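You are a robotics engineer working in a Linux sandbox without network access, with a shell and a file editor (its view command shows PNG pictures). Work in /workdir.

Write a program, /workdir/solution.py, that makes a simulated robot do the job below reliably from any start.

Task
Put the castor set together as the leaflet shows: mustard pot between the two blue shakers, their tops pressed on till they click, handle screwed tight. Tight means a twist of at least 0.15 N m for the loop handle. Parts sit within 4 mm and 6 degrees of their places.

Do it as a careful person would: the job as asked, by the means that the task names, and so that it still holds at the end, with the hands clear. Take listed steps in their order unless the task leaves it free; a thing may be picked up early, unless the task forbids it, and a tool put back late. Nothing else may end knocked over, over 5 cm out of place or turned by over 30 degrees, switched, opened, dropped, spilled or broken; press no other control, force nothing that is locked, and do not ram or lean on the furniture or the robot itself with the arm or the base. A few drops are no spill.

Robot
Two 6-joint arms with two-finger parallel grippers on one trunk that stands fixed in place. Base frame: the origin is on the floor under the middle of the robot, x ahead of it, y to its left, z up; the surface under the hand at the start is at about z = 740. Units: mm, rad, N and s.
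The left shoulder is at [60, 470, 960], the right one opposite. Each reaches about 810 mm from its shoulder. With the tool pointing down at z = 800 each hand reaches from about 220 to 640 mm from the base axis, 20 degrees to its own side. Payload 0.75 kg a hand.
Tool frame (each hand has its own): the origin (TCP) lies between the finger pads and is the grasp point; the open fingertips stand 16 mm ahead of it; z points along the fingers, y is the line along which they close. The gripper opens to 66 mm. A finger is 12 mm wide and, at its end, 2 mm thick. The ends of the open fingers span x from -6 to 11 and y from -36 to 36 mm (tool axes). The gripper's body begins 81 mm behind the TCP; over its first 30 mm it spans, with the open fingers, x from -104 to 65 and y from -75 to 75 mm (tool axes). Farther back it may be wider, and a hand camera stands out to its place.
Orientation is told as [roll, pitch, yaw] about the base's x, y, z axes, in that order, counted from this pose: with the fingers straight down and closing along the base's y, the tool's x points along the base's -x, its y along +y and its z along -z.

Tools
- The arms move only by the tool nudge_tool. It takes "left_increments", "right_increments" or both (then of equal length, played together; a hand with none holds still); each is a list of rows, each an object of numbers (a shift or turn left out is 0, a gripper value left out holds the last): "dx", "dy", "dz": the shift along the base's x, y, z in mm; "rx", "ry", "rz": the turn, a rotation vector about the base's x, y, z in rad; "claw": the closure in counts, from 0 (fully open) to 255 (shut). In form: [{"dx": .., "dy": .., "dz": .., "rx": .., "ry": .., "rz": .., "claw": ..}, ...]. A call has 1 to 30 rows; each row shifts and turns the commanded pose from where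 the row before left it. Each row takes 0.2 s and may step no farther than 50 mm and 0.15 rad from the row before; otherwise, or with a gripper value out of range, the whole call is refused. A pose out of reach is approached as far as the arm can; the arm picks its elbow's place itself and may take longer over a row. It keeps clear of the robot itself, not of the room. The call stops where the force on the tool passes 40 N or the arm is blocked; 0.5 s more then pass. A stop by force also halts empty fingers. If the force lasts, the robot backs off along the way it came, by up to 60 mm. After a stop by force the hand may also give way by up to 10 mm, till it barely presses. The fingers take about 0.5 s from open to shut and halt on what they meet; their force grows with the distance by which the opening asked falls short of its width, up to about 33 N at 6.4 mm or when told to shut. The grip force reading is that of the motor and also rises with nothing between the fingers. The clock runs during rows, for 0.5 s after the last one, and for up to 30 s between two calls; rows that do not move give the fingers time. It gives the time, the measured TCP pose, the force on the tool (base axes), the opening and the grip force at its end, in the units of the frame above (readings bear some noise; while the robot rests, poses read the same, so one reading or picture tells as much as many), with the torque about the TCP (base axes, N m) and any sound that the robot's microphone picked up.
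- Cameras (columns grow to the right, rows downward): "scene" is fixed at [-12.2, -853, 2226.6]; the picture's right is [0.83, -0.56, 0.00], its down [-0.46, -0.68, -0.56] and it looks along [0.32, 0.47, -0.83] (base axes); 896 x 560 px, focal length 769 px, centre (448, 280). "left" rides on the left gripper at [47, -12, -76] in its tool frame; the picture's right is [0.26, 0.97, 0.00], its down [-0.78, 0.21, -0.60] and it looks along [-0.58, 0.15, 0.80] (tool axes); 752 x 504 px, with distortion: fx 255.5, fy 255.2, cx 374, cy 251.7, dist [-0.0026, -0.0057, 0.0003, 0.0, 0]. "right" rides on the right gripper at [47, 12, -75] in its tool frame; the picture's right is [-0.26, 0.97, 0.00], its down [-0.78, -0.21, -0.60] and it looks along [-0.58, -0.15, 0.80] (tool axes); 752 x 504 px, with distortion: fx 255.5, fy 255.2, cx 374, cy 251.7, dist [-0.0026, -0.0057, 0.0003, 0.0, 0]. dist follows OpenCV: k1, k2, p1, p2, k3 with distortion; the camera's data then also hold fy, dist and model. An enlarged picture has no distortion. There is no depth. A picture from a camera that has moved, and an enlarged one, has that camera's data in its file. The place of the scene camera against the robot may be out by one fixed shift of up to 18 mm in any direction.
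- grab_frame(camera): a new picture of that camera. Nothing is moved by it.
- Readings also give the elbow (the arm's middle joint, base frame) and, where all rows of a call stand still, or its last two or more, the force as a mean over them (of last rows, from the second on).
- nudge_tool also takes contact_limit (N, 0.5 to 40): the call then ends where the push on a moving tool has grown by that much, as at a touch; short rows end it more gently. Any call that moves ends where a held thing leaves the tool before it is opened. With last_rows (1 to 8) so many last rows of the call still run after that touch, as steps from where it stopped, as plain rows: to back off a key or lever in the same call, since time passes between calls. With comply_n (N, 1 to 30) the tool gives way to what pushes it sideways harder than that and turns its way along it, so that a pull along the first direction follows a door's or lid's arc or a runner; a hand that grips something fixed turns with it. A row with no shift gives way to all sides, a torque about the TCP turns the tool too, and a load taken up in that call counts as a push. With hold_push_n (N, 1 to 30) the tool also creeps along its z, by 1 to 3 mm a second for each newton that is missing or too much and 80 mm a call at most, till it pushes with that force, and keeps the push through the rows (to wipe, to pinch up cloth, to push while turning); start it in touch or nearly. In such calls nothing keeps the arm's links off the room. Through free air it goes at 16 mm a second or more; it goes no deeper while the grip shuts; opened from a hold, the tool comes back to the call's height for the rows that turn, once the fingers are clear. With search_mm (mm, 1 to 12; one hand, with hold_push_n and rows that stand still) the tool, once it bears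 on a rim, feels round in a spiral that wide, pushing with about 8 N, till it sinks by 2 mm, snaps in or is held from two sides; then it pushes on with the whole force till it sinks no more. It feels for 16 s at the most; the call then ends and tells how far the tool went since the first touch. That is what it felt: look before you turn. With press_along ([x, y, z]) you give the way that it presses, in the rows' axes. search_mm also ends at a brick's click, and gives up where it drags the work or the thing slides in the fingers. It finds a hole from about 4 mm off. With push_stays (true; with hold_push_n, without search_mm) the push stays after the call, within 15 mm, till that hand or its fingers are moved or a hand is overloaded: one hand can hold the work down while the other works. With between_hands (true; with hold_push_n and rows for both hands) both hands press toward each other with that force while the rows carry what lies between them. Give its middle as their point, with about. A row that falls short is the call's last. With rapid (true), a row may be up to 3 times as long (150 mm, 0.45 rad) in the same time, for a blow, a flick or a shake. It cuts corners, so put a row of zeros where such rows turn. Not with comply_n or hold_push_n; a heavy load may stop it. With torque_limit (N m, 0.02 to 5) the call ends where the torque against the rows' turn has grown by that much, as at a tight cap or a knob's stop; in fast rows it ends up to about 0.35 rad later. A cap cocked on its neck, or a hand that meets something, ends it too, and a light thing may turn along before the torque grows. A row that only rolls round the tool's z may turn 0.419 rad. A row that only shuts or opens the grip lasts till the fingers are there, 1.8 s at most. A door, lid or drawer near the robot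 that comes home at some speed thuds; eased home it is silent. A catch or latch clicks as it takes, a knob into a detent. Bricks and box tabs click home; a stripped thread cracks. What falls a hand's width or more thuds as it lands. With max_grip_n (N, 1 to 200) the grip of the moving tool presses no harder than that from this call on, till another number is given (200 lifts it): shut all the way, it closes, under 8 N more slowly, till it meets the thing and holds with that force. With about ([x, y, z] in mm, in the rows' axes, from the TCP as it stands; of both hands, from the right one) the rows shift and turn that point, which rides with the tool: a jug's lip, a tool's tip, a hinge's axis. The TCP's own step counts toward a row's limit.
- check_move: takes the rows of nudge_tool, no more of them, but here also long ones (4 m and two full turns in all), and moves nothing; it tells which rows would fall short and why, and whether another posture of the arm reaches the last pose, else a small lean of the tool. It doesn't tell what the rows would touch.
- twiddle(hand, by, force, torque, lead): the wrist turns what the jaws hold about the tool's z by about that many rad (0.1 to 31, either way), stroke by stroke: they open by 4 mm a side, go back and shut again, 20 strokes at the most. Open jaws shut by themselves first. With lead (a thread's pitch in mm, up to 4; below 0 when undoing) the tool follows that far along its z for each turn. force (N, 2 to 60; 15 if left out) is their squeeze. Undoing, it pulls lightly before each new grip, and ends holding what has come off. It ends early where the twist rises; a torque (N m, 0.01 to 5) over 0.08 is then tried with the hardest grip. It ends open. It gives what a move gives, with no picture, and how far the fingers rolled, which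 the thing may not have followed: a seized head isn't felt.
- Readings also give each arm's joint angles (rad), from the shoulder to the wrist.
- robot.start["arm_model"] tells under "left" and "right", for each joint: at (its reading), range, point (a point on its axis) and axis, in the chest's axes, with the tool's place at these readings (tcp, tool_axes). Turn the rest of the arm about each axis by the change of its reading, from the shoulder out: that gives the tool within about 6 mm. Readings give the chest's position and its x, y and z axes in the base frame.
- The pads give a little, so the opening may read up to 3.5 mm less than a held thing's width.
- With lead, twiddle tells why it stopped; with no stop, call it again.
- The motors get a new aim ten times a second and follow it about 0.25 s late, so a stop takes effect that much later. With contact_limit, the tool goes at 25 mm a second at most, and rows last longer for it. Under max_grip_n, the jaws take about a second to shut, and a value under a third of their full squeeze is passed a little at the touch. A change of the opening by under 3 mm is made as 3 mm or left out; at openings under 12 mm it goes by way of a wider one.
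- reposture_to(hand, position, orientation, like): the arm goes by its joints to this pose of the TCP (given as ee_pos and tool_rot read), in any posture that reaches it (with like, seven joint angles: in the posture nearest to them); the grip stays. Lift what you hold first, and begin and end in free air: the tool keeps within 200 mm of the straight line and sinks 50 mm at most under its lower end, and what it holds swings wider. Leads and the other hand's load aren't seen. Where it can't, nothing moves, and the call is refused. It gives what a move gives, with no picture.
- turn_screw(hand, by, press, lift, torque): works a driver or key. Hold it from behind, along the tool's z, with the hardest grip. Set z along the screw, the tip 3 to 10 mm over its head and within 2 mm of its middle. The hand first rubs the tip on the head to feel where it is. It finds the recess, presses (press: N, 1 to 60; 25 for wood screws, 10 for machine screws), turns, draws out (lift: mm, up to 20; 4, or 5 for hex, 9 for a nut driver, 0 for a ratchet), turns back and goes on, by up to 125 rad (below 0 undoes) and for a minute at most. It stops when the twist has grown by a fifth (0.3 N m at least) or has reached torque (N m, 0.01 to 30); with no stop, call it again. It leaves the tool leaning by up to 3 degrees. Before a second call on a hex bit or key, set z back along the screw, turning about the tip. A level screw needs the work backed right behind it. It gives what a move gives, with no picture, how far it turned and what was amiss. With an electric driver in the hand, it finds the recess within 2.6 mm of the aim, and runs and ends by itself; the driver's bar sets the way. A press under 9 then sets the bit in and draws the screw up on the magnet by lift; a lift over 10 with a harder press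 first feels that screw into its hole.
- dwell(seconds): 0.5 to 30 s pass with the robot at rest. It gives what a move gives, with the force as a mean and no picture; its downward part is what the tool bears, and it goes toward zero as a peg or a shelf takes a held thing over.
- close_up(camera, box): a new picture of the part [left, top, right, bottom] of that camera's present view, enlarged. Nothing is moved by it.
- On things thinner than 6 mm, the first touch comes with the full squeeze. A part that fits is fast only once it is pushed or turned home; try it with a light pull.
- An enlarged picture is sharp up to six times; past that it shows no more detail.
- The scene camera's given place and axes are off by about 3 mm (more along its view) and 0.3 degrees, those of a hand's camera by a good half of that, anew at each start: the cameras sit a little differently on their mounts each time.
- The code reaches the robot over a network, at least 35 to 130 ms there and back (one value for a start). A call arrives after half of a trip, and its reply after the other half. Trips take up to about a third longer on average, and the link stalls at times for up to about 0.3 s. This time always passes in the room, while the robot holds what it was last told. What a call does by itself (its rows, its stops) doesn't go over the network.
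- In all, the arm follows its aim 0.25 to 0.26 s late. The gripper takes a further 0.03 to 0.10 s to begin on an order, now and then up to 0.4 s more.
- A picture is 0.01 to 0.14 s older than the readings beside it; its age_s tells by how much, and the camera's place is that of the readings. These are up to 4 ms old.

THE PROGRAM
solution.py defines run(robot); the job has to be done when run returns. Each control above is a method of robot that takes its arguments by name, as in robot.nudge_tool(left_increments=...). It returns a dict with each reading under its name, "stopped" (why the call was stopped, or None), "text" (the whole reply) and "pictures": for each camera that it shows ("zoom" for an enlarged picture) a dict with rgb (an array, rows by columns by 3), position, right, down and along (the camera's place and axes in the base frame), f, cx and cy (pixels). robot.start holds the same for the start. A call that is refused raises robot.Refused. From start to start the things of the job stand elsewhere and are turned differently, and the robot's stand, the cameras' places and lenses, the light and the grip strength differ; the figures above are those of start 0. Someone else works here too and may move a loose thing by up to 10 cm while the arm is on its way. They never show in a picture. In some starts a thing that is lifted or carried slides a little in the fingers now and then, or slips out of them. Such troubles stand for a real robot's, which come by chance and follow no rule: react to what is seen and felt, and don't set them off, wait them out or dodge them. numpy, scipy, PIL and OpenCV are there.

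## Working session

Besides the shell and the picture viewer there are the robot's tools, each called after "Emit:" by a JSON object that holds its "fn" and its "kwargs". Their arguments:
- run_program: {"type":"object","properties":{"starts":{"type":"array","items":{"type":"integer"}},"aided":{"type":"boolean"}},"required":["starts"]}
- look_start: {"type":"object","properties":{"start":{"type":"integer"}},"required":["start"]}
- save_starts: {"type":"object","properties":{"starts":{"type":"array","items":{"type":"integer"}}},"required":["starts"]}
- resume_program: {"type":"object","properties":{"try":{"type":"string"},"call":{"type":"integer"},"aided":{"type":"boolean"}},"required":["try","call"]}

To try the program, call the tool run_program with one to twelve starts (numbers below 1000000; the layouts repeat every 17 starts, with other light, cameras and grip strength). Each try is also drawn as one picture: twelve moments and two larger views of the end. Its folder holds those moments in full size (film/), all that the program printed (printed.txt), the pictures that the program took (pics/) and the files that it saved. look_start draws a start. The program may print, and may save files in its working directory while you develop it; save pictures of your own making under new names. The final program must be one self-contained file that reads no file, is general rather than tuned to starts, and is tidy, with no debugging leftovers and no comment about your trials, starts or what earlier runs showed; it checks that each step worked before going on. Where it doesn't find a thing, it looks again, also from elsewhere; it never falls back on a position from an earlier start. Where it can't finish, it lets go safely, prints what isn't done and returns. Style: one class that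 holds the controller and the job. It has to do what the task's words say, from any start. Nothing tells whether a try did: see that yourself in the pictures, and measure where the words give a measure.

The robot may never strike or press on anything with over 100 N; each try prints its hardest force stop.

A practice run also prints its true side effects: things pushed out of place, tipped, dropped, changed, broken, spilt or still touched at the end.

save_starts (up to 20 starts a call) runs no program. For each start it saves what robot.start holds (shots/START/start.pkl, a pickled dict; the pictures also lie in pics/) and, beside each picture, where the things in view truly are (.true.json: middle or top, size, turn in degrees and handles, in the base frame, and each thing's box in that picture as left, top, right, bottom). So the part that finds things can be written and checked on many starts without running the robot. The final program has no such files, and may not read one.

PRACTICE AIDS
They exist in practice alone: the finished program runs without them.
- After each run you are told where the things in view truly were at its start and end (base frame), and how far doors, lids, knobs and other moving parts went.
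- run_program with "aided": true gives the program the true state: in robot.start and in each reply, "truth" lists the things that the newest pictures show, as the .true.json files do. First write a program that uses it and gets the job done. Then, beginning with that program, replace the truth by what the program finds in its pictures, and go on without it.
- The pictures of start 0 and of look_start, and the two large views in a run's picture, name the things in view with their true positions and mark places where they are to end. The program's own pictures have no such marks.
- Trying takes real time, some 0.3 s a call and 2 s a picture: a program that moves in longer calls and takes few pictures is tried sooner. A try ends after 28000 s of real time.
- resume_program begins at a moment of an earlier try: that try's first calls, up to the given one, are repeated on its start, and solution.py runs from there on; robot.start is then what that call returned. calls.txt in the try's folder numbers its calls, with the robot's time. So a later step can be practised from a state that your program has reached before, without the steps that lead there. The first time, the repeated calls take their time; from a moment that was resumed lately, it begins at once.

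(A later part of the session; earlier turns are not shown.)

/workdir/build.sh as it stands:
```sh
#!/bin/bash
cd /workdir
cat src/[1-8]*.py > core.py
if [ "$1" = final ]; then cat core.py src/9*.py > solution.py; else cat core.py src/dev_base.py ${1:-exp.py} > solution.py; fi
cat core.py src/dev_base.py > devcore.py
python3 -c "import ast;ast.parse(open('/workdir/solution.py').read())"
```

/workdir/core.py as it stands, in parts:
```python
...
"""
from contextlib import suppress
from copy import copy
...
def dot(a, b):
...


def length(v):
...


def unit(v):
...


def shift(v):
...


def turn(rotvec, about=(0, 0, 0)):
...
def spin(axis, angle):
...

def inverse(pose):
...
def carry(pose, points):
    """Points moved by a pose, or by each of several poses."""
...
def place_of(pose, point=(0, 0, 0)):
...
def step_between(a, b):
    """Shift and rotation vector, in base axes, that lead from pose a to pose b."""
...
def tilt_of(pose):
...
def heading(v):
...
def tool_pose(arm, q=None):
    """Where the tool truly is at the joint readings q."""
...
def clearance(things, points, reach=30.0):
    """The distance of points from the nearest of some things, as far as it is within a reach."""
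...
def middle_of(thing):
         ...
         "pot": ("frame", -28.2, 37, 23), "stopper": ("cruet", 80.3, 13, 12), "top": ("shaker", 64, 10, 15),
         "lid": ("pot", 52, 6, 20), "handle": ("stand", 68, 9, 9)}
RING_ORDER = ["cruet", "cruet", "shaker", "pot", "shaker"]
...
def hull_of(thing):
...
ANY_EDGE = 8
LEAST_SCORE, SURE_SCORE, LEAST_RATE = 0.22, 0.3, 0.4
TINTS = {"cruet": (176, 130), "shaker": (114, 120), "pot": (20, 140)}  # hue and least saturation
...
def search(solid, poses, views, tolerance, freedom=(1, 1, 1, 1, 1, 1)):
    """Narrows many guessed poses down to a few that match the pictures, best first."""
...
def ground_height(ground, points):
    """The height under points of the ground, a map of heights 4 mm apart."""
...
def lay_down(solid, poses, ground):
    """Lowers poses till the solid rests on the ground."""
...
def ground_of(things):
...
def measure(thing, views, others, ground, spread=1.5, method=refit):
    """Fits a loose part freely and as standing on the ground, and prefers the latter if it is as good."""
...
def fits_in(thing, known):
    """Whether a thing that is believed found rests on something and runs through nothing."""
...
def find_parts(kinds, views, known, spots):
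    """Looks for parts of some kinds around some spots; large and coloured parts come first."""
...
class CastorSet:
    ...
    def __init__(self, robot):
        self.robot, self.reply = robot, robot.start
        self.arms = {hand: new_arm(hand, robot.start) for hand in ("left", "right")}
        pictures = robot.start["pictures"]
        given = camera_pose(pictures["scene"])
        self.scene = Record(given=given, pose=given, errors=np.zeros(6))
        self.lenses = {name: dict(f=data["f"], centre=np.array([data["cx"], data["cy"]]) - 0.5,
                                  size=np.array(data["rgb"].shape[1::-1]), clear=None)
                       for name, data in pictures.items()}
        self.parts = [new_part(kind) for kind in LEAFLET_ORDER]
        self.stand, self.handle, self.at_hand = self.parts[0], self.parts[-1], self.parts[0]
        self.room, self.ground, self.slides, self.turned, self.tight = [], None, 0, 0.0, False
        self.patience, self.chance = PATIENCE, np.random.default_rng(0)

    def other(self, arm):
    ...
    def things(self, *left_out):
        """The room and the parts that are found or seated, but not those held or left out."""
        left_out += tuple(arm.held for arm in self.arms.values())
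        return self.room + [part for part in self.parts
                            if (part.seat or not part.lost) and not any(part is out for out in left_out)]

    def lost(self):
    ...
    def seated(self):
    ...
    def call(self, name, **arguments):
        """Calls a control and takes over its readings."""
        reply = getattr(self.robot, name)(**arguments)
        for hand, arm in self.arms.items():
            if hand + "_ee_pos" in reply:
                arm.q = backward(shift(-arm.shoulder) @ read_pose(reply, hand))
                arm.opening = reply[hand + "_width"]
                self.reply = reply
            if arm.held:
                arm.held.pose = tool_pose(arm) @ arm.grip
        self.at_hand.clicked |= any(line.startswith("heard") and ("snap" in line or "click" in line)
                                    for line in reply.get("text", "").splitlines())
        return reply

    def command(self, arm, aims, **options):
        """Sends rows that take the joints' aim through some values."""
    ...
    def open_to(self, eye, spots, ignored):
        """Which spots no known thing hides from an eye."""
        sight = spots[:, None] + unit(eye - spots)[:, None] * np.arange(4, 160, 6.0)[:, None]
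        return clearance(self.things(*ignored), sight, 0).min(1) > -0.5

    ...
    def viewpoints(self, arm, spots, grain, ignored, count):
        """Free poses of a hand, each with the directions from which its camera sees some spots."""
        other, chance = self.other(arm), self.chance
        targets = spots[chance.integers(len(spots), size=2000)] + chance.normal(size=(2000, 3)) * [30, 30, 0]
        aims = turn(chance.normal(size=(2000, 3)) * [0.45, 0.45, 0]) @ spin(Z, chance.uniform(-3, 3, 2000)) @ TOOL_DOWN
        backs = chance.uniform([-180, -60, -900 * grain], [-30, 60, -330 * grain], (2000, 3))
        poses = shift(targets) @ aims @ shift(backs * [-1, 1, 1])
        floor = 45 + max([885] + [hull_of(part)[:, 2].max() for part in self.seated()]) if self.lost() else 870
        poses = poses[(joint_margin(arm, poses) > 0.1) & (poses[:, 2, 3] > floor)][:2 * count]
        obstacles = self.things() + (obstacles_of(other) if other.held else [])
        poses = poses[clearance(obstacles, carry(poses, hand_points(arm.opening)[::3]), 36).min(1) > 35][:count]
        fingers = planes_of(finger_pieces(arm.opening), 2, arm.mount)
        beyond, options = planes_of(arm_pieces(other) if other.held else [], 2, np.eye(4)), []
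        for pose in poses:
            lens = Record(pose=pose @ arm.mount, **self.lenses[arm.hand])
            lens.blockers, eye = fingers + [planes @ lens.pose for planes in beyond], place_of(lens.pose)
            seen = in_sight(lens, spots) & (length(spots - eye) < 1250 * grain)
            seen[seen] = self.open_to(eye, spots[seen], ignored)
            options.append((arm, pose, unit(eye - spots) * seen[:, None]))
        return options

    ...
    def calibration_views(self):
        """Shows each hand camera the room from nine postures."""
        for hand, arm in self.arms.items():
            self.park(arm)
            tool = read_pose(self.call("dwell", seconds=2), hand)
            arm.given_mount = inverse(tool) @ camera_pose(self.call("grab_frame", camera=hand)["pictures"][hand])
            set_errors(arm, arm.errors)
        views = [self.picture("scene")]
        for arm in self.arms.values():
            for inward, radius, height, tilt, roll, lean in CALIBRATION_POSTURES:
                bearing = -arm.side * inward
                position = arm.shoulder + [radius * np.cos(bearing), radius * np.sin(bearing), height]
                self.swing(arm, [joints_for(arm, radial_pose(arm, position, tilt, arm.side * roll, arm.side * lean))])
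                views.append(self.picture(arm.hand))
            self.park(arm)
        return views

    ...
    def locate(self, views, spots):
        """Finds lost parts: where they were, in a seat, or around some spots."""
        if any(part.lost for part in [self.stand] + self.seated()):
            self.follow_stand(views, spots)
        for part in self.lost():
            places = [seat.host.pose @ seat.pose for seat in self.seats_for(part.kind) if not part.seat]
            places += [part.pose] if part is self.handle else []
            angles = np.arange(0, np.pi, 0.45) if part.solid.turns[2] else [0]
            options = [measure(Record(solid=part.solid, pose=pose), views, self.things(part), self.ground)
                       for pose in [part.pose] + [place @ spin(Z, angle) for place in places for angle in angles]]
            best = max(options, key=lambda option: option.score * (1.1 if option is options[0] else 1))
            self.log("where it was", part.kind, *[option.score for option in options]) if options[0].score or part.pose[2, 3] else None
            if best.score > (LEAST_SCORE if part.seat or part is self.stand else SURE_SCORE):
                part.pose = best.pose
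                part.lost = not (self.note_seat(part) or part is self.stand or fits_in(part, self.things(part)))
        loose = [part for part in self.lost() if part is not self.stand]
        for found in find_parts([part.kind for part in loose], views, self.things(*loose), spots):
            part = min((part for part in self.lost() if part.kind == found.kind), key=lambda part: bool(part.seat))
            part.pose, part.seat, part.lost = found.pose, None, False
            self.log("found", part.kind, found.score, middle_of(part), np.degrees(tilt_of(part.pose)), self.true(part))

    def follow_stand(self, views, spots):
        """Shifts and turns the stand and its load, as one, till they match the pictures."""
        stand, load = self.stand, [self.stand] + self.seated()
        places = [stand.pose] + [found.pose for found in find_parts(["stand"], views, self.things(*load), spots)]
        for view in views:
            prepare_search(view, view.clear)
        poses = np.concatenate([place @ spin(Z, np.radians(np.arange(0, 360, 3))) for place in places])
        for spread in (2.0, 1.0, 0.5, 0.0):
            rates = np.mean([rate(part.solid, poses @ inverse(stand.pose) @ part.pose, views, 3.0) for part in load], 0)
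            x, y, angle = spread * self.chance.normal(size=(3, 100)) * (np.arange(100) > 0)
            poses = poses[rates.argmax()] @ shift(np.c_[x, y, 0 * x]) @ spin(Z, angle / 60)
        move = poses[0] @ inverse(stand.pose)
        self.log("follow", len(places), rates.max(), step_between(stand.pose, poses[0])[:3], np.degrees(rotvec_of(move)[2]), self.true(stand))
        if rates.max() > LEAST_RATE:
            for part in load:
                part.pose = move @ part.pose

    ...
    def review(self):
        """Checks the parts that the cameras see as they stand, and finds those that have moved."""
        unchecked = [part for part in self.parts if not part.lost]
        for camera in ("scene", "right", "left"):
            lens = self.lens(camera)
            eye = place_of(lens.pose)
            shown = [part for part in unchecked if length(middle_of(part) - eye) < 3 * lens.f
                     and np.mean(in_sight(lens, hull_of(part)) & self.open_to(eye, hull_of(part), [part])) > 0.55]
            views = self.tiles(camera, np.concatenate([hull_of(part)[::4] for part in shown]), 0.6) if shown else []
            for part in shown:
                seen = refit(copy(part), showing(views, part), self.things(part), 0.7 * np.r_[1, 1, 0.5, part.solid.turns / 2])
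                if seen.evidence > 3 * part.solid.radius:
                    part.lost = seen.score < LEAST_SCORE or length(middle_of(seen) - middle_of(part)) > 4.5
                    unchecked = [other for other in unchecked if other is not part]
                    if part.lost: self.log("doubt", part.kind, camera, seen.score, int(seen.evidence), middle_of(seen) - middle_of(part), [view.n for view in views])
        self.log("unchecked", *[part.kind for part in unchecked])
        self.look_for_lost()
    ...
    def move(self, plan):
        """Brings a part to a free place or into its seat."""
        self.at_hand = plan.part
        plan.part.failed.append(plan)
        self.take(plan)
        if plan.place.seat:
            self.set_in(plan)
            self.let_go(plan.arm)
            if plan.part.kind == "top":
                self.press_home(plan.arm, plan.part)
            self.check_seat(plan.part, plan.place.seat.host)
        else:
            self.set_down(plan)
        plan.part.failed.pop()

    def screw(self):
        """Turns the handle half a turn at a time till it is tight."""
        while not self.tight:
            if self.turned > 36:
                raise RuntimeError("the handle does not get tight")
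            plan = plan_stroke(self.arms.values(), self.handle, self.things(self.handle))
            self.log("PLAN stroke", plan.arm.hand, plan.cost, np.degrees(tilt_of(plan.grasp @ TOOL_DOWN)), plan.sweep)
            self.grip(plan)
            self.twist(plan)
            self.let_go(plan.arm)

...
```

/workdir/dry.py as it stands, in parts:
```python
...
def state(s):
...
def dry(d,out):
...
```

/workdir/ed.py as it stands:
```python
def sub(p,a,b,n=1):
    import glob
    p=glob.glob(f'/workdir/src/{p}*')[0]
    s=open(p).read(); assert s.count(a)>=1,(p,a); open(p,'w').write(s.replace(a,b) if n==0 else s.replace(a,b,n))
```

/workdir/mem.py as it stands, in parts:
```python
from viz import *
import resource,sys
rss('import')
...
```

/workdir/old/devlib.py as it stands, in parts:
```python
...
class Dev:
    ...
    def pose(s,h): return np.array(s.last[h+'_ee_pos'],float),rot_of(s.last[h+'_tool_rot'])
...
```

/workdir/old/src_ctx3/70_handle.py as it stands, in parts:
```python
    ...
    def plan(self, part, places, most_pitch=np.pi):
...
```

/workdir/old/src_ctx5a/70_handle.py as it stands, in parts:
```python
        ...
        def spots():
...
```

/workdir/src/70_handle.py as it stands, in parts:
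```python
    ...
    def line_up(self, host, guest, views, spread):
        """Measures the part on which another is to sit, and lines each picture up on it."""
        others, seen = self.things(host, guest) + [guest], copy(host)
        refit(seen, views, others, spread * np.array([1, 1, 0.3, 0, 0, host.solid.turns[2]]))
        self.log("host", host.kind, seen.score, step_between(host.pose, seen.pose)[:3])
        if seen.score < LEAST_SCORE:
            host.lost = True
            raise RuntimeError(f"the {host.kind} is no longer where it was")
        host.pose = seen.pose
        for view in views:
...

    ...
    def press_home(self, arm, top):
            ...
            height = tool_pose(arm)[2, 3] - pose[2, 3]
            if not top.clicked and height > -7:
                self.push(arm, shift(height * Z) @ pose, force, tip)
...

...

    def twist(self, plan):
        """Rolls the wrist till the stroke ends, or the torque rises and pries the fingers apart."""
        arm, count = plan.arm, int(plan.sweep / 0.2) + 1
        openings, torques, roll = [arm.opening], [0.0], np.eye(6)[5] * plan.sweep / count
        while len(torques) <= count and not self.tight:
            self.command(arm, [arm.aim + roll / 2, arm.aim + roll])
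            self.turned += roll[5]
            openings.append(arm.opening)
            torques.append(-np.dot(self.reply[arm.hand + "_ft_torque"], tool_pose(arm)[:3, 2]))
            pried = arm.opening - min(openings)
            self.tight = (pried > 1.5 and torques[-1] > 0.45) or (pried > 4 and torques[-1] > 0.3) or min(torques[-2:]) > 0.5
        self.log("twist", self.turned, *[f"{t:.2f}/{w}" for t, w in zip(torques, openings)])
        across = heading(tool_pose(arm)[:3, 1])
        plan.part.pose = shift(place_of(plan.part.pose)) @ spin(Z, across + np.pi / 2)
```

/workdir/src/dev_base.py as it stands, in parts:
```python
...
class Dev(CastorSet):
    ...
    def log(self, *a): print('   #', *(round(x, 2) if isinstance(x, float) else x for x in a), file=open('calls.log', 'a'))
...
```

View /workdir/v/a.png

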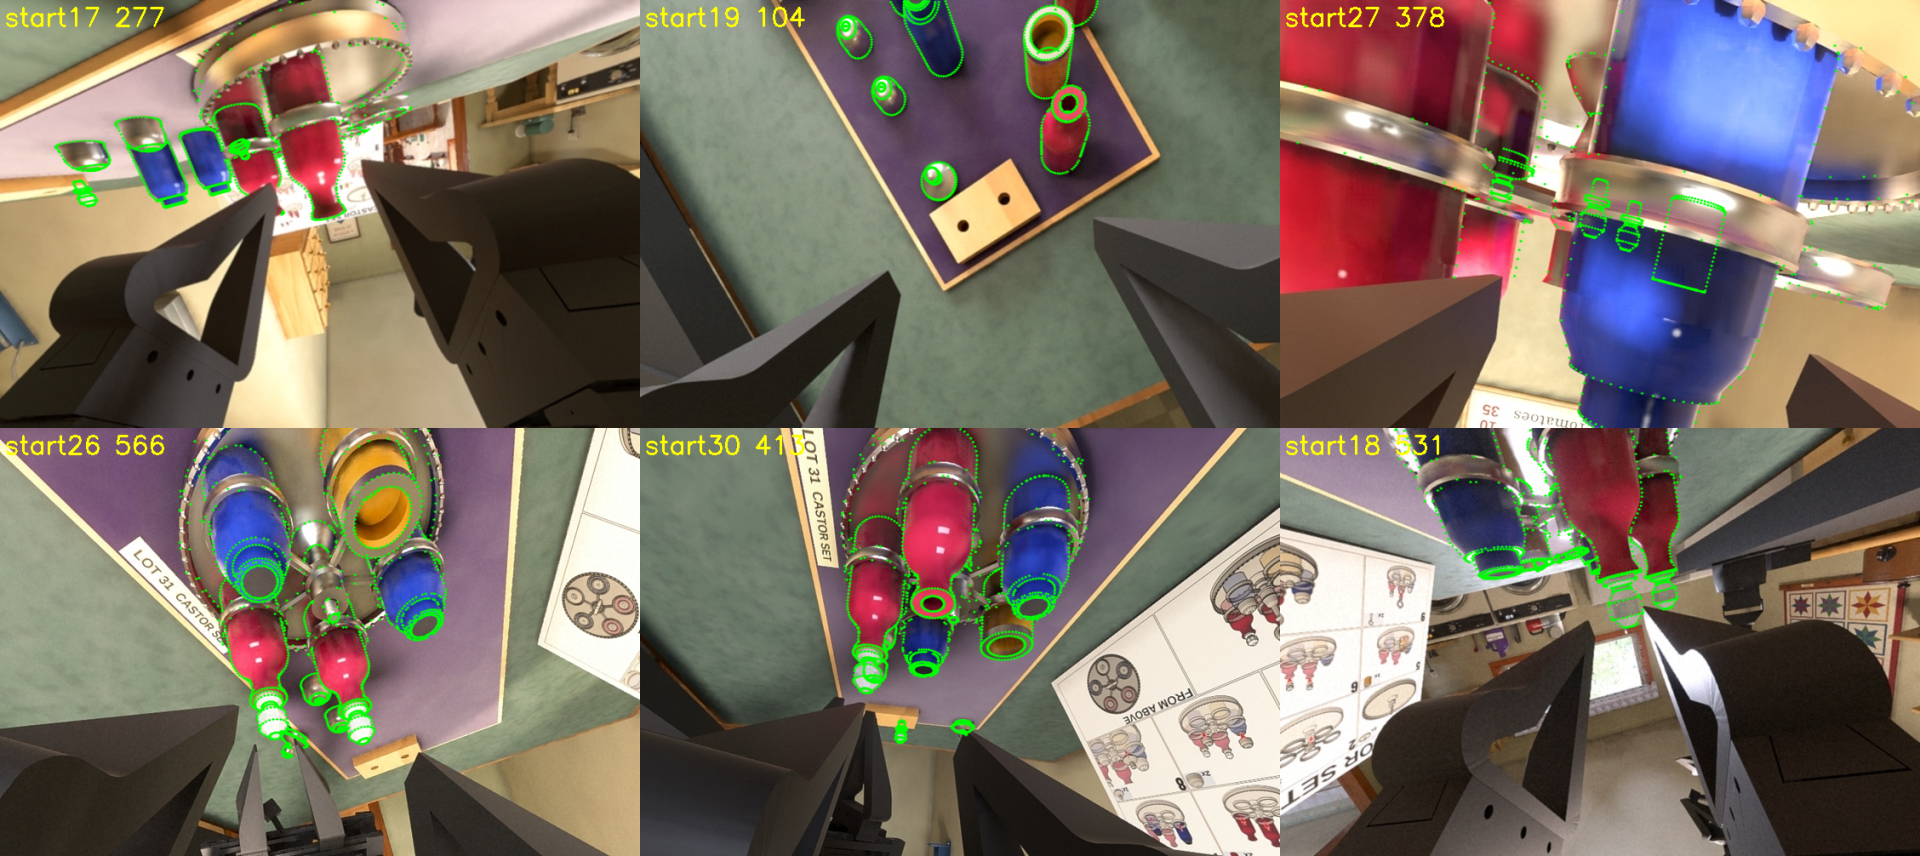

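```bash
cd /workdir && python3 - <<'E'
from ed import sub
# lost parts stay obstacles where they were last seen
sub('60','''        """The room and the parts that are found or seated, but not those held or left out."""
        left_out += tuple(arm.held for arm in self.arms.values())
        return self.room + [part for part in self.parts
                            if (part.seat or not part.lost) and not any(part is out for out in left_out)]
''','''        """The room and the parts, where they were last seen, but not those held or left out."""
        left_out += tuple(arm.held for arm in self.arms.values())
        return self.room + [part for part in self.parts if not any(part is out for out in left_out)]
''')
sub('65','''        floor = 45 + max([885] + [hull_of(part)[:, 2].max() for part in self.seated()]) if self.lost() else 870
''','''        floor = 45 + np.clip(hull_of(self.handle)[:, 2].max(), 885, 940) if self.lost() else 870
''')
sub('65','''fits_in(part, self.things(part)))''','''fits_in(part, self.things(*self.lost())))''')
sub('65','''            options = [measure(Record(solid=part.solid, pose=pose), views, self.things(part), self.ground)
''','''            others = self.things(part, *[other for other in self.lost() if not other.seat])
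            options = [measure(Record(solid=part.solid, pose=pose), views, others, self.ground)
''')
sub('65','''find_parts(["stand"], views, self.things(*load), spots)''','''find_parts(["stand"], views, self.things(*load, *self.lost()), spots)''')
sub('65','''        sight = spots[:, None] + unit(eye - spots)[:, None] * np.arange(4, 160, 6.0)[:, None]
        return clearance(self.things(*ignored), sight, 0).min(1) > -0.5''','''        steps = np.minimum(np.r_[4:160:6, 160:560:16], length(eye - spots)[:, None])
        sight = spots[:, None] + unit(eye - spots)[:, None] * steps[..., None]
        return clearance(self.things(*ignored, *self.lost()), sight, 0).min(1) > -0.5''')
sub('65','''part.lost = seen.score < LEAST_SCORE or length(middle_of(seen) - middle_of(part)) > 4.5''','''part.lost = seen.score < FAINT_SCORE or length(middle_of(seen) - middle_of(part)) > 5''')
sub('50','''LEAST_SCORE, SURE_SCORE, LEAST_RATE = 0.22, 0.3, 0.4''','''FAINT_SCORE, LEAST_SCORE, SURE_SCORE, LEAST_RATE = 0.14, 0.22, 0.3, 0.4''')
# a host that hardly shows is neither moved nor doubted
sub('70','''        self.log("host", host.kind, seen.score, step_between(host.pose, seen.pose)[:3])
        if seen.score < LEAST_SCORE:
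''','''        self.log("host", host.kind, seen.score, int(seen.evidence), step_between(host.pose, seen.pose)[:3])
        if seen.evidence < 40:
            return
        if seen.score < LEAST_SCORE:
''')
sub('40','"handle": ("stand", 68, 9, 9)','"handle": ("stand", 68.3, 9, 9)')
sub('70','''            if not top.clicked and height > -7:''','''            if (force < 19 or not top.clicked) and height > -9:''')
# twist
s=open('src/70_handle.py').read()
a=s.index('    def twist')
s=s[:a]+'''    def twist(self, plan):
        """Rolls the wrist till the stroke ends, or the torque stays high or pries the fingers apart."""
        arm, left = plan.arm, plan.sweep
        openings, torques = [arm.opening], [0.0]
        while left > 0.01 and not self.tight:
            roll = np.eye(6)[5] * min(0.1 if torques[-1] > 0.3 else 0.2, left)
            self.command(arm, [arm.aim + roll / 2, arm.aim + roll])
            self.turned, left = self.turned + roll[5], left - roll[5]
            openings.append(arm.opening)
            torques.append(-np.dot(self.reply[arm.hand + "_ft_torque"], tool_pose(arm)[:3, 2]))
            self.tight = min(torques[-2:]) > (0.3 if arm.opening > min(openings) + 3 else 0.45)
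        self.log("twist", self.turned, *[f"{t:.2f}/{w}" for t, w in zip(torques, openings)])
        across = heading(tool_pose(arm)[:3, 1])
        plan.part.pose = shift(place_of(plan.part.pose)) @ spin(Z, across + np.pi / 2)

'''
open('src/70_handle.py','w').write(s)
sub('80','''            if self.turned > 36:
                raise''','''            if self.turned > 36:
                self.turned, self.handle.lost = 0.0, True
                raise''')
sub('80','''        plan.part.failed.pop()
''','''        plan.part.failed.pop()
        self.at_hand = None
''')
sub('80','''        self.call("dwell", seconds=2)
        for arm in self.arms.values():
            plan, part''','''        self.call("dwell", seconds=2)
        if self.at_hand:
            self.at_hand.lost, self.at_hand = True, None
        for arm in self.arms.values():
            plan, part''')
sub('60','''self.parts[-1], self.parts[0]''','''self.parts[-1], None''')
sub('60','''        self.at_hand.clicked |= any(line.startswith("heard") and ("snap" in line or "click" in line)
                                    for line in reply.get("text", "").splitlines())
''','''        if self.at_hand and re.search("heard:.*(snap|click)", reply.get("text", "")):
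            self.at_hand.clicked = True
''')
sub('10','from contextlib','import re\nfrom contextlib')
E
./build.sh; grep -h "# twist" runs/034*/calls.log | python3 -c "
import sys
for l in sys.stdin:
    t=[float(x.split('/')[0]) for x in l.split()[3:]]; T=float(l.split()[2])
    if T<18.9 and max(t)>.27: print(T,max(t),t)
" | cut -c1-200; grep -h "# found" runs/034*/calls.log | awk '{k=$3; if(!(k in m)||$4<m[k])m[k]=$4} END{for(k in m)print k,m[k]}' | tr '\n' ' '; grep -h "# follow" runs/034*/calls.log | awk '{print $4}' | sort | head -3
```

```text
15.71 0.3 [0.0, -0.0, 0.01, 0.12, 0.07, 0.12, 0.07, 0.17, 0.13, 0.1, 0.19, 0.14, 0.2, 0.13, 0.15, 0.3, 0.23]
18.85 0.29 [0.0, 0.01, -0.01, 0.1, 0.15, 0.14, 0.2, 0.09, 0.19, 0.19, 0.05, 0.01, 0.12, 0.16, 0.09, 0.05, 0.29]
12.57 0.37 [0.0, 0.02, 0.12, 0.04, 0.08, 0.11, 0.19, 0.13, 0.26, 0.09, 0.21, 0.23, 0.21, 0.35, 0.37, 0.13, 0.23]
18.85 0.46 [0.0, 0.16, 0.18, 0.11, 0.14, 0.04, 0.02, 0.06, 0.0, 0.0, 0.08, 0.0, 0.19, 0.13, 0.12, 0.22, 0.46]
18.85 0.62 [0.0, 0.15, 0.15, 0.15, 0.03, 0.04, 0.05, 0.12, -0.04, -0.04, 0.07, 0.05, 0.12, 0.22, 0.09, 0.36, 0.62]
lid 0.34 cruet 0.48 stopper 0.33 pot 0.56 frame 0.5 top 0.4 handle 0.27 shaker 0.49 0.67
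0.68
0.68
```

```bash
cd /workdir && cat > syn.py <<'E'
# synthetic layouts: parts' places mixed between the known layouts
from dry import *
S=[state(s) for s in range(17)]
def synth(seed):
    r=np.random.default_rng(seed); d=state(r.integers(17)); B=d.room[0].pose; L=d.room[1].pose
    move=shift([r.normal()*10,r.normal()*25,0])@turn(Z*r.normal()*.03,place_of(B))
    d.room[0].pose=B=move@B; d.room[1].pose=L=move@L; d.ground=ground_of(d.room); done=[]
    for i,p in enumerate(d.parts):
        for k in range(300):
            o=S[r.integers(17)]; same=[q for q in o.parts if q.kind==p.kind]; q=same[r.integers(len(same))]
            if q.kind=='cruet' and .3<tilt_of(q.pose)<1.3: p.pose=L@shift(Y*r.normal()*70)@inverse(o.room[1].pose)@q.pose
            else:
                p.pose=B@inverse(o.room[0].pose)@q.pose
                special=(q.kind=='handle' and tilt_of(q.pose)<.2) or (q.kind=='stopper' and tilt_of(q.pose)<.2 and q.pose[2,3]<745) or (q.kind=='lid' and tilt_of(q.pose)>.2)
                if not special:
                    j=8 if q.kind in('stand','shaker','top','pot') else 25
                    p.pose=shift([*r.normal(size=2)*j,0])@turn(Z*r.uniform(-3,3),middle_of(p))@p.pose
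                    h=ground_height(d.ground,hull_of(p))
                    if np.ptp(h)>2 and q.kind not in('stand','frame'): continue
                    p.pose=lay_down(p.solid,p.pose[None],d.ground)[0]
                    if clearance([d.room[1]],hull_of(p)).min()<3 or place_of(inverse(L),middle_of(p))[0]>-10 and abs(place_of(inverse(L),middle_of(p))[1])<215: continue
            if min(length(middle_of(p)-a.shoulder) for a in d.arms.values())>785: continue
            if all(clearance([t],carry(p.pose,p.solid.edges[::3,0])).min()>10 and clearance([p],hull_of(t)).min()>10 for t in done): break
        else: return None
        done.append(p)
    return d
if __name__=='__main__':
  for s in (range(int(sys.argv[1]),int(sys.argv[2])) if sys.argv[1]!='l' else map(int,sys.argv[2:])):
    d=synth(s)
    if d is None: continue
    t0=time.time(); out=[]; dry(d,out)
    print(s,'%ds'%(time.time()-t0),'|'.join(out),flush=True)
E
export OMP_NUM_THREADS=1 OPENBLAS_NUM_THREADS=1; (timeout 500 python3 syn.py 0 100 > o1.txt 2>&1 &  timeout 500 python3 syn.py 100 200 > o2.txt 2>&1; wait); cat o1.txt o2.txt | wc -l; grep -h FAIL o1.txt o2.txt | python3 -c "
import sys,re
for l in sys.stdin: print(l.split()[0], re.findall(r'\w+-FAIL',l), end='; ')"; grep -c "\[" o1.txt o2.txt; tail -2 o1.txt
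```

```text
196
5 ['LID-FAIL']; 8 ['CRU-FAIL', 'STO-FAIL']; 16 ['STO-FAIL']; 19 ['LID-FAIL']; 20 ['CRU-FAIL', 'STO-FAIL']; 23 ['HAN-FAIL', 'STROKE-FAIL']; 31 ['STO-FAIL']; 33 ['LID-FAIL']; 38 ['LID-FAIL']; 41 ['SHA-FAIL', 'TOP-FAIL']; 64 ['SHA-FAIL', 'TOP-FAIL']; 71 ['CRU-FAIL', 'STO-FAIL']; 76 ['STO-FAIL']; 77 ['LID-FAIL']; 82 ['POT-FAIL', 'LID-FAIL']; 83 ['CRU-FAIL', 'STO-FAIL']; 106 ['POT-FAIL', 'STO-FAIL', 'STO-FAIL', 'LID-FAIL']; 110 ['STO-FAIL']; 119 ['POT-FAIL', 'LID-FAIL']; 125 ['STO-FAIL']; 130 ['CRU-FAIL', 'STO-FAIL']; 133 ['SHA-FAIL', 'POT-FAIL', 'TOP-FAIL', 'LID-FAIL']; 134 ['SHA-FAIL', 'TOP-FAIL']; 153 ['LID-FAIL']; 158 ['SHA-FAIL', 'POT-FAIL', 'TOP-FAIL', 'LID-FAIL', 'STROKE-FAIL']; 164 ['CRU-FAIL', 'STO-FAIL']; 165 ['LID-FAIL']; 170 ['CRU-FAIL', 'STO-FAIL']; 182 ['CRU-FAIL', 'STO-FAIL']; 189 ['LID-FAIL']; 191 ['POT-FAIL', 'LID-FAIL']; o1.txt:27
o2.txt:20
97 1s slide r[56.  0.]|fra L-30|cru R0|cru R30|sha R-10|sha R-20|pot R-30|sto R10|sto R-10|top R-10|top R-20|lid:3.1 R-60> R-30|han:1.6 L-60|stroke r 0.8 t14
99 1s slide r[60.  0.]|fra L-30|cru R-10|cru:2.3 R50|sha R0|sha R-10|pot R-10|sto R0|sto R0|top R0|top R10|lid R20|han L50|stroke r 0.2 t2
```

```bash
cd /workdir; ls; wc -l src/*; cat build.sh; cat src/10_head* src/20_arm*
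```

```text
__pycache__
build.sh
core.py
det.py
devcore.py
dry.py
ed.py
exp.py
lg
mem.py
mont.py
o1.txt
o2.txt
old
pics
resume.txt
runs
shots
solution.py
src
st
start0
syn.py
t.py
t1.py
tab.py
tab2.py
v
viz.py
why.py
   103 src/10_head.py
   113 src/20_arm.py
    96 src/30_calib.py
   109 src/35_solids.py
   121 src/40_parts.py
   155 src/45_fit.py
   216 src/50_search.py
   142 src/55_plan.py
   165 src/60_motion.py
   239 src/65_look.py
   187 src/70_handle.py
   193 src/80_job.py
     3 src/90_run.py
    55 src/dev_base.py
  1897 total
#!/bin/bash
cd /workdir
cat src/[1-8]*.py > core.py
if [ "$1" = final ]; then cat core.py src/9*.py > solution.py; else cat core.py src/dev_base.py ${1:-exp.py} > solution.py; fi
cat core.py src/dev_base.py > devcore.py
python3 -c "import ast;ast.parse(open('/workdir/solution.py').read())"
"""Puts the castor set together in the order of its leaflet.

The program first calibrates both arms and all cameras from pictures of the room. It finds each
part by fitting its known shape to the edges in several pictures, plans a grasp that also suits the
part's seat, measures the part again between the fingers, sets it in by touch and looks whether it
sits right. Units: mm, rad, N.
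"""
import re
from contextlib import suppress
from copy import copy
from itertools import combinations, product
from types import SimpleNamespace as Record

import cv2
import numpy as np
from scipy.ndimage import map_coordinates
from scipy.spatial import ConvexHull
from scipy.spatial.transform import Rotation

cv2.setNumThreads(1)
X, Y, Z = np.eye(3)


# ---------------------------------------------------------------- poses (4 x 4 matrices)

def dot(a, b):
    return np.einsum("...i,...i->...", a, b)


def length(v):
    return np.sqrt(dot(v, v))


def unit(v):
    return v / np.maximum(length(v), 1e-9)[..., None]


def shift(v):
    v = np.asarray(v, float)
    pose = np.zeros(v.shape[:-1] + (4, 4)) + np.eye(4)
    pose[..., :3, 3] = v
    return pose


def turn(rotvec, about=(0, 0, 0)):
    rotvec = np.asarray(rotvec, float)
    pose = shift(np.zeros(rotvec.shape))
    matrices = Rotation.from_rotvec(rotvec.reshape(-1, 3)).as_matrix()
    pose[..., :3, :3] = matrices.reshape(rotvec.shape + (3,))
    pose[..., :3, 3] = about - pose[..., :3, :3] @ np.asarray(about, float)
    return pose


def spin(axis, angle):
    return turn(np.multiply.outer(angle, axis))


def inverse(pose):
    return np.linalg.inv(pose)


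def carry(pose, points):
    """Points moved by a pose, or by each of several poses."""
    if pose.ndim == 2 and points.size:
        return cv2.transform(points.reshape(1, -1, 3), pose[:3]).reshape(points.shape)
    return points @ np.swapaxes(pose[..., :3, :3], -1, -2) + pose[..., None, :3, 3]


def place_of(pose, point=(0, 0, 0)):
    return pose[..., :3, :3] @ np.asarray(point, float) + pose[..., :3, 3]


def rotvec_of(pose):
    return Rotation.from_matrix(pose[:3, :3]).as_rotvec()


def step_between(a, b):
    """Shift and rotation vector, in base axes, that lead from pose a to pose b."""
    return np.r_[place_of(b) - place_of(a), rotvec_of(b @ inverse(a))]


def stepped(pose, step):
    return shift(step[:3]) @ turn(step[3:], place_of(pose)) @ pose


def arc(a, b):
    """The shortest rotation vector that takes direction a to direction b."""
    axis = np.cross(a, b)
    return unit(axis) * np.arctan2(np.linalg.norm(axis), np.dot(a, b))


def tilt_of(pose):
    return np.arccos(np.clip(pose[..., 2, 2], -1, 1))


def heading(v):
    return np.arctan2(v[..., 1], v[..., 0])


def wrap(angle):
    return (angle + np.pi) % (2 * np.pi) - np.pi


# ---------------------------------------------------------------- the arms

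UPPER_ARM, ELBOW_BEND, FOREARM, HAND = 305.85, 0.19595, 300.0, 199.7
JOINT_LOW = np.array([-2.9, -1.6, 0.42, -2.0, 0.16, -2.9])
JOINT_HIGH = np.array([2.9, 1.225, 2.9, 2.0, 2.1, 2.9])
DEAD_BAND = np.array([2.2, 19.0, 8.0, 3.0, 1.5, 3.0]) / 1000  # how far each joint trails its aim
STIFFNESS = np.array([130.0, 250, 420, 20, 115, 10]) * 1000  # N mm for each radian
SHOULDER_SAG = 6e-5  # for each mm of reach
TOOL_DOWN = spin(Y, np.pi)
FULL_OPENING = 66.0

# What the calibration finds for an arm, and how large each item may be: six joint offsets, the
# lean and shift of its base, and the shift and turn of its camera on the mount.
ARM_ERRORS = np.array([0.07] * 6 + [0.012] * 2 + [4.0] * 3 + [1.5] * 3 + [0.003] * 3)
SCENE_ERRORS = np.array([12.0] * 3 + [0.005] * 3)

# Bearing inward, radius and height from the shoulder; then tilt, roll and lean of the tool.
CALIBRATION_POSTURES = [
    (0.15, 330, 90, 0.25, 0.5, 0.0), (0.10, 470, 0, 0.0, -0.3, 0.35), (0.30, 500, -10, 0.0, -1.3, -0.3),
    (0.45, 540, 20, 0.7, -0.5, 0.0), (0.50, 400, 60, 0.1, 0.5, -0.4), (0.65, 520, -10, -0.1, 1.4, 0.0),
    (0.90, 560, 30, 0.2, 0.0, 0.4), (0.95, 620, 0, 0.8, -0.9, 0.2), (0.80, 430, 40, 0.3, -0.9, -0.35)]


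def forward(q):
    """The tool's pose, seen from the shoulder, at the joint angles q."""
    q = np.moveaxis(q, -1, 0)
    upper = spin(Z, q[0]) @ spin(Y, q[1] + ELBOW_BEND) @ shift(UPPER_ARM * Z)
    wrist = upper @ spin(Y, q[2] - ELBOW_BEND) @ shift(FOREARM * Z)
    return wrist @ spin(Z, q[3]) @ spin(Y, q[4]) @ spin(Z, q[5]) @ shift(HAND * Z)


def backward(pose):
    """Joint angles for tool poses seen from the shoulder; out of reach the arm is stretched."""
    wrist = place_of(pose, -HAND * Z)
    waist = heading(wrist)
    cosine = ((wrist ** 2).sum(-1) - UPPER_ARM ** 2 - FOREARM ** 2) / (2 * UPPER_ARM * FOREARM)
    elbow = np.arccos(np.clip(cosine, -1, 1))
    shoulder = (np.arctan2(np.hypot(wrist[..., 0], wrist[..., 1]), wrist[..., 2])
                - np.arctan2(FOREARM * np.sin(elbow), UPPER_ARM + FOREARM * np.cos(elbow)))
    rest = spin(Y, -shoulder - elbow) @ spin(Z, -waist) @ pose
    return np.stack([waist, shoulder - ELBOW_BEND, elbow + ELBOW_BEND, heading(rest[..., :3, 2]),
                     tilt_of(rest), np.arctan2(rest[..., 2, 1], -rest[..., 2, 0])], -1)


def read_pose(reply, hand):
    pose = shift(reply[hand + "_ee_pos"])
    pose[:3, :3] = Rotation.from_euler("xyz", reply[hand + "_tool_rot"]).as_matrix()
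    return pose @ TOOL_DOWN


def camera_pose(data):
    pose = shift(data["position"])
    axes = np.column_stack([data["right"], data["down"], data["along"]])
    pose[:3, :3] = Rotation.from_matrix(axes).as_matrix()
    return pose


def new_arm(hand, start):
    """An arm's state: its calibration, its joints as read and as aimed, and what it holds."""
    shoulder = np.add(start["arm_model"][hand]["point"][1], start["chest position"])
    q = backward(shift(-shoulder) @ read_pose(start, hand))
    arm = Record(hand=hand, side=np.sign(shoulder[1]), shoulder=shoulder, q=q, aim=aim_for(q, 0),
                 slack=np.zeros(6), opening=FULL_OPENING, held=None, plan=None, parked=False, given_mount=np.eye(4))
    set_errors(arm, np.zeros(len(ARM_ERRORS)))
    return arm


def set_errors(arm, errors):
    arm.errors, arm.offsets = errors, errors[:6]
    arm.base = shift(arm.shoulder + errors[8:11]) @ turn([*errors[6:8], 0])
    arm.mount = stepped(arm.given_mount, errors[11:17])


def tool_pose(arm, q=None):
    """Where the tool truly is at the joint readings q."""
    return arm.base @ forward((arm.q if q is None else q) + arm.offsets)


def joints_for(arm, pose):
    return backward(inverse(arm.base) @ pose) - arm.offsets


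def joint_margin(arm, pose):
    """How far the nearest joint stays from its limit; below zero the pose is out of reach."""
    q = joints_for(arm, pose)
    return np.minimum(q - JOINT_LOW, JOINT_HIGH - q).min(-1)


def radial_pose(arm, position, tilt=0.0, roll=0.0, lean=0.0):
    """The tool at a position, tilted outward from the shoulder, leant aside and rolled."""
    outward = heading(np.subtract(position, arm.shoulder))
    return (shift(position) @ spin(Z, outward) @ spin(Y, -tilt) @ spin(X, lean) @ spin(Z, roll)
            @ TOOL_DOWN)


def jacobian(arm, point):
    """How a point of the tool moves (mm) for each radian of each joint."""
    places = place_of(tool_pose(arm, arm.q + 0.001 * np.eye(7, 6)), point)
    return (places[:6] - places[6]).T / 0.001


def aim_for(q, slack):
    """The joint command at which the joints come to rest at q, arriving from the side of slack."""
    reach = np.hypot(*place_of(forward(q))[:2])
    return q + slack * DEAD_BAND - [0, SHOULDER_SAG * reach, 0, 0, 0, 0]


def eased(count):
    """Shares of a way for a number of rows, with a soft start and end."""
    share = np.arange(1, count + 1) / count
    return share - 0.8 * np.sin(2 * np.pi * share) / (2 * np.pi)
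```

```bash
cd /workdir; cat src/55_plan*
```

```text
# ---------------------------------------------------------------- planning grasps and ways

PAD = np.array([1.5, 0.0, 8.0])  # the point between the fingers at which parts are held
AZIMUTHS = np.radians(np.arange(0, 360, 15))
PITCHES = np.radians(np.arange(0, 151, 10))
EDGE_ON = np.radians([90, 270])
LOOP_MIDDLE, LOOP_TOP = 90.5, 108.0

# Where a part can be gripped: the height on its axis, its width there and from which sides.
GRIPS = {"stand": [(33, 20, AZIMUTHS)], "frame": [(18, 23, AZIMUTHS)],
         "cruet": [(50, 39, AZIMUTHS), (82, 19, AZIMUTHS), (22, 39, AZIMUTHS)],
         "shaker": [(48, 39, AZIMUTHS)], "pot": [(51, 39, AZIMUTHS)], "stopper": [(30, 18, AZIMUTHS)],
         "top": [(11, 30, AZIMUTHS)], "lid": [(26, 14, AZIMUTHS)],
         "handle": [(LOOP_MIDDLE, 46, EDGE_ON), (33, 15, AZIMUTHS)]}


def grasps(height, pitch, azimuths):
    """Poses of the tool in a part's axes; at no pitch it comes down along the part's axis."""
    return shift(height * Z) @ spin(Z, azimuths) @ spin(Y, pitch) @ TOOL_DOWN @ shift(-PAD)


def new_place(pose, rise=25.0, cost=0.0, seat=None):
    """A pose for a part, with the height from which it comes down there."""
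    return Record(pose=pose, rise=rise, cost=cost, seat=seat)


def posture_costs(arm, poses):
    """How awkward tool poses are for an arm; out of reach or in the table they cost without end."""
    q = joints_for(arm, poses)
    margins = np.minimum(q - JOINT_LOW, JOINT_HIGH - q).min(-1)
    lowest = (poses[..., 2, :3] @ BODY_CORNERS.T).min(-1) + poses[..., 2, 3]
    costs = (0.6 * (1 + poses[..., 2, 2]) + 3 * poses[..., 2, 1] ** 2
             + 8 * np.maximum(0.3 - margins, 0) ** 2 + 30 * np.maximum(1.15 - q[..., 2], 0) ** 3)
    return np.where((margins > 0.02) & (poses[..., 2, 2] < 0.1) & (lowest > TABLE_TOP + 5), costs, np.inf)


def working_costs(arm, poses, opening, place, things, supports):
    """What it costs to work at tool poses, with the ways there and back and the room that is left."""
    ways = [poses @ shift(-back * Z) for back in (0, 15, 35, 60)]
    ways += [shift(share * place.rise * Z) @ poses for share in (0.5, 1)]
    ways = np.array(ways)
    costs = posture_costs(arm, ways).max(0)
    good = np.isfinite(costs)
    points = carry(ways[:, good], hand_points(opening))
    loose = np.where(np.arange(points.shape[2]) < 2 * len(FINGER_POINTS), 0, 6)
    gaps = (np.minimum(clearance(things, points, 15), clearance(supports, points, 15) + 3) - loose).min((0, 2))
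    costs[good] += np.where(gaps > 2, np.square(np.maximum(7 - gaps, 0) / 4), np.inf)
    return costs


def plan_move(arms, part, goals, stages, things, supports):
    """The first move of the cheapest chain that brings a part to a goal, by way of up to two stages.

    A hold is an arm with a grip and a pitch. What a hold costs at a place is first guessed from the
    posture alone, and worked out fully only when a chain that uses it is the best so far.
    """
    rise = max([25] + [goal.rise for goal in goals if length(place_of(goal.pose) - place_of(part.pose)) < 45])
    places = [new_place(part.pose, rise)] + goals + stages
    is_goal = [0 < number <= len(goals) for number in range(len(places))]
    holds = [Record(arm=arm, height=height, width=width, sides=sides, pitch=pitch)
             for arm in arms for height, width, sides in GRIPS[part.kind] for pitch in np.r_[PITCHES, -PITCHES[1:]]]
    poses = np.array([place.pose for place in places])[:, None]
    costs = np.column_stack([posture_costs(hold.arm, poses @ grasps(hold.height, hold.pitch, AZIMUTHS)).min(1)
                             for hold in holds])
    doubts = np.array([sum(0.5 * (plan.arm is hold.arm and plan.height == hold.height and abs(plan.pitch - hold.pitch) < 0.2)
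                           for plan in part.failed) for hold in holds])
    costs += doubts
    extras, best_poses = np.array([np.inf] + [place.cost for place in places[1:]]), {}
    while True:
        to_go = [np.where(is_goal, 0, np.inf)]
        for _ in range(2):
            onward = (costs + (extras + to_go[-1])[:, None]).min(0)
            to_go.append(np.minimum(to_go[0], (costs + onward).min(1)))
        chain, here = [], 0
        while not is_goal[here]:
            totals = costs[here] + costs + (extras + to_go.pop())[:, None]
            if np.isinf(totals.min()):
                return None
            there, number = np.unravel_index(totals.argmin(), totals.shape)
            chain, here = chain + [(here, number), (there, number)], there
        unknown = [link for link in chain if link not in best_poses]
        if not unknown:
            (_, number), (there, _) = chain[:2]
            return Record(part=part, place=places[there], grasp=inverse(part.pose) @ best_poses[chain[0]],
                          put=best_poses[chain[1]], cost=sum(costs[link] + places[link[0]].cost / 2 for link in chain),
                          moves=len(chain) // 2, rise=rise, gap=holds[number].width + 12, **vars(holds[number]))
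        here, number = unknown[0]
        hold, place = holds[number], places[here]
        tools = place.pose @ grasps(hold.height, hold.pitch, AZIMUTHS if here else hold.sides)
        options = working_costs(hold.arm, tools, hold.width + (8 if here else 12), place, things, supports)
        if not here:
            for opening, least in ((hold.width + 10, 1), (hold.width, -1.5)):
                options[clearance([part], carry(tools, hand_points(opening)), 5).min(1) < least] = np.inf
        costs[here, number], best_poses[here, number] = options.min() + doubts[number], tools[options.argmin()]


def plan_stroke(arms, handle, things):
    """A flat grasp of the seated handle's loop from which the wrist can roll on by half a turn."""
    plans, top = [], place_of(handle.pose, LOOP_TOP * Z)
    for arm, tilt in product(arms, np.arange(0, 0.7, 0.05)):
        poses = radial_pose(arm, top, tilt, np.radians(np.arange(0, 360, 2)))
        rolls = joints_for(arm, poses)[:, 5]
        square = np.abs(poses[:, :3, 1] @ handle.pose[:3, 0]) + (rolls < -2.8) + (rolls > 0.4)
        pose = poses[square.argmin()] @ shift(-X)
        sweep = min(np.pi, 2.8 - joints_for(arm, pose)[5])
        ways = pose @ spin(Z, np.linspace(0, sweep, 9))
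        if clearance(things, carry(ways, hand_points(30))).min() > 5:
            cost = posture_costs(arm, radial_pose(arm, top, tilt) @ shift(np.outer([0, -45], Z))).max() + 3 * tilt
            plans.append(Record(arm=arm, part=handle, grasp=inverse(handle.pose) @ pose, width=8, gap=26,
                                sweep=sweep, cost=cost))
    return cheapest(plans, "no hand can turn the handle")


def cheapest(plans, complaint):
    if not any(np.isfinite(plan.cost) for plan in plans):
        raise RuntimeError(complaint)
    return min(plans, key=lambda plan: plan.cost)


def find_way(arm, goal, things):
    """Joint readings that lead an arm and its load to a goal, lifted on the way as far as needed."""
    points = hand_points(arm.opening)
    if arm.held:
        points = np.r_[points, carry(arm.grip, arm.held.solid.edges[::len(arm.held.solid.edges) // 300 + 1, 0])]
    ends = tool_pose(arm, np.array([arm.q, goal]))
    end_gaps = clearance(things, carry(ends, points), 25).min(1)

    def is_clear(a, b):
        poses = tool_pose(arm, np.linspace(a, b, int(np.abs(b - a) @ [30, 30, 25, 10, 12, 6]) + 2))
        needed = (end_gaps - 1.5 + 0.15 * length(place_of(poses)[:, None] - place_of(ends))).min(1)
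        return (clearance(things, carry(poses, points), 25).min(1) >= np.minimum(needed, 22)).all()

    lifts = np.outer([0, 0.1, 0.2, 0.35, 0.55], -np.eye(6)[1])
    detours = lifts[3] + np.random.default_rng(0).normal(size=(25, 6)) * [0.15, 0.1, 0.25, 0.1, 0.25, 0.1]
    for offsets in (lifts, np.r_[lifts, detours]):
        exits, entries = ([end] + [q for q in np.clip(end + offsets[1:], JOINT_LOW, JOINT_HIGH) if is_clear(end, q)][:6]
                          for end in (arm.q, goal))
        for a, b in sorted(product(exits, entries), key=lambda pair: length(pair[0] - arm.q) + length(pair[1] - goal)):
            if is_clear(a, b):
                return [q for q in (a, b) if q is not arm.q and q is not goal] + [goal]
    return None
```

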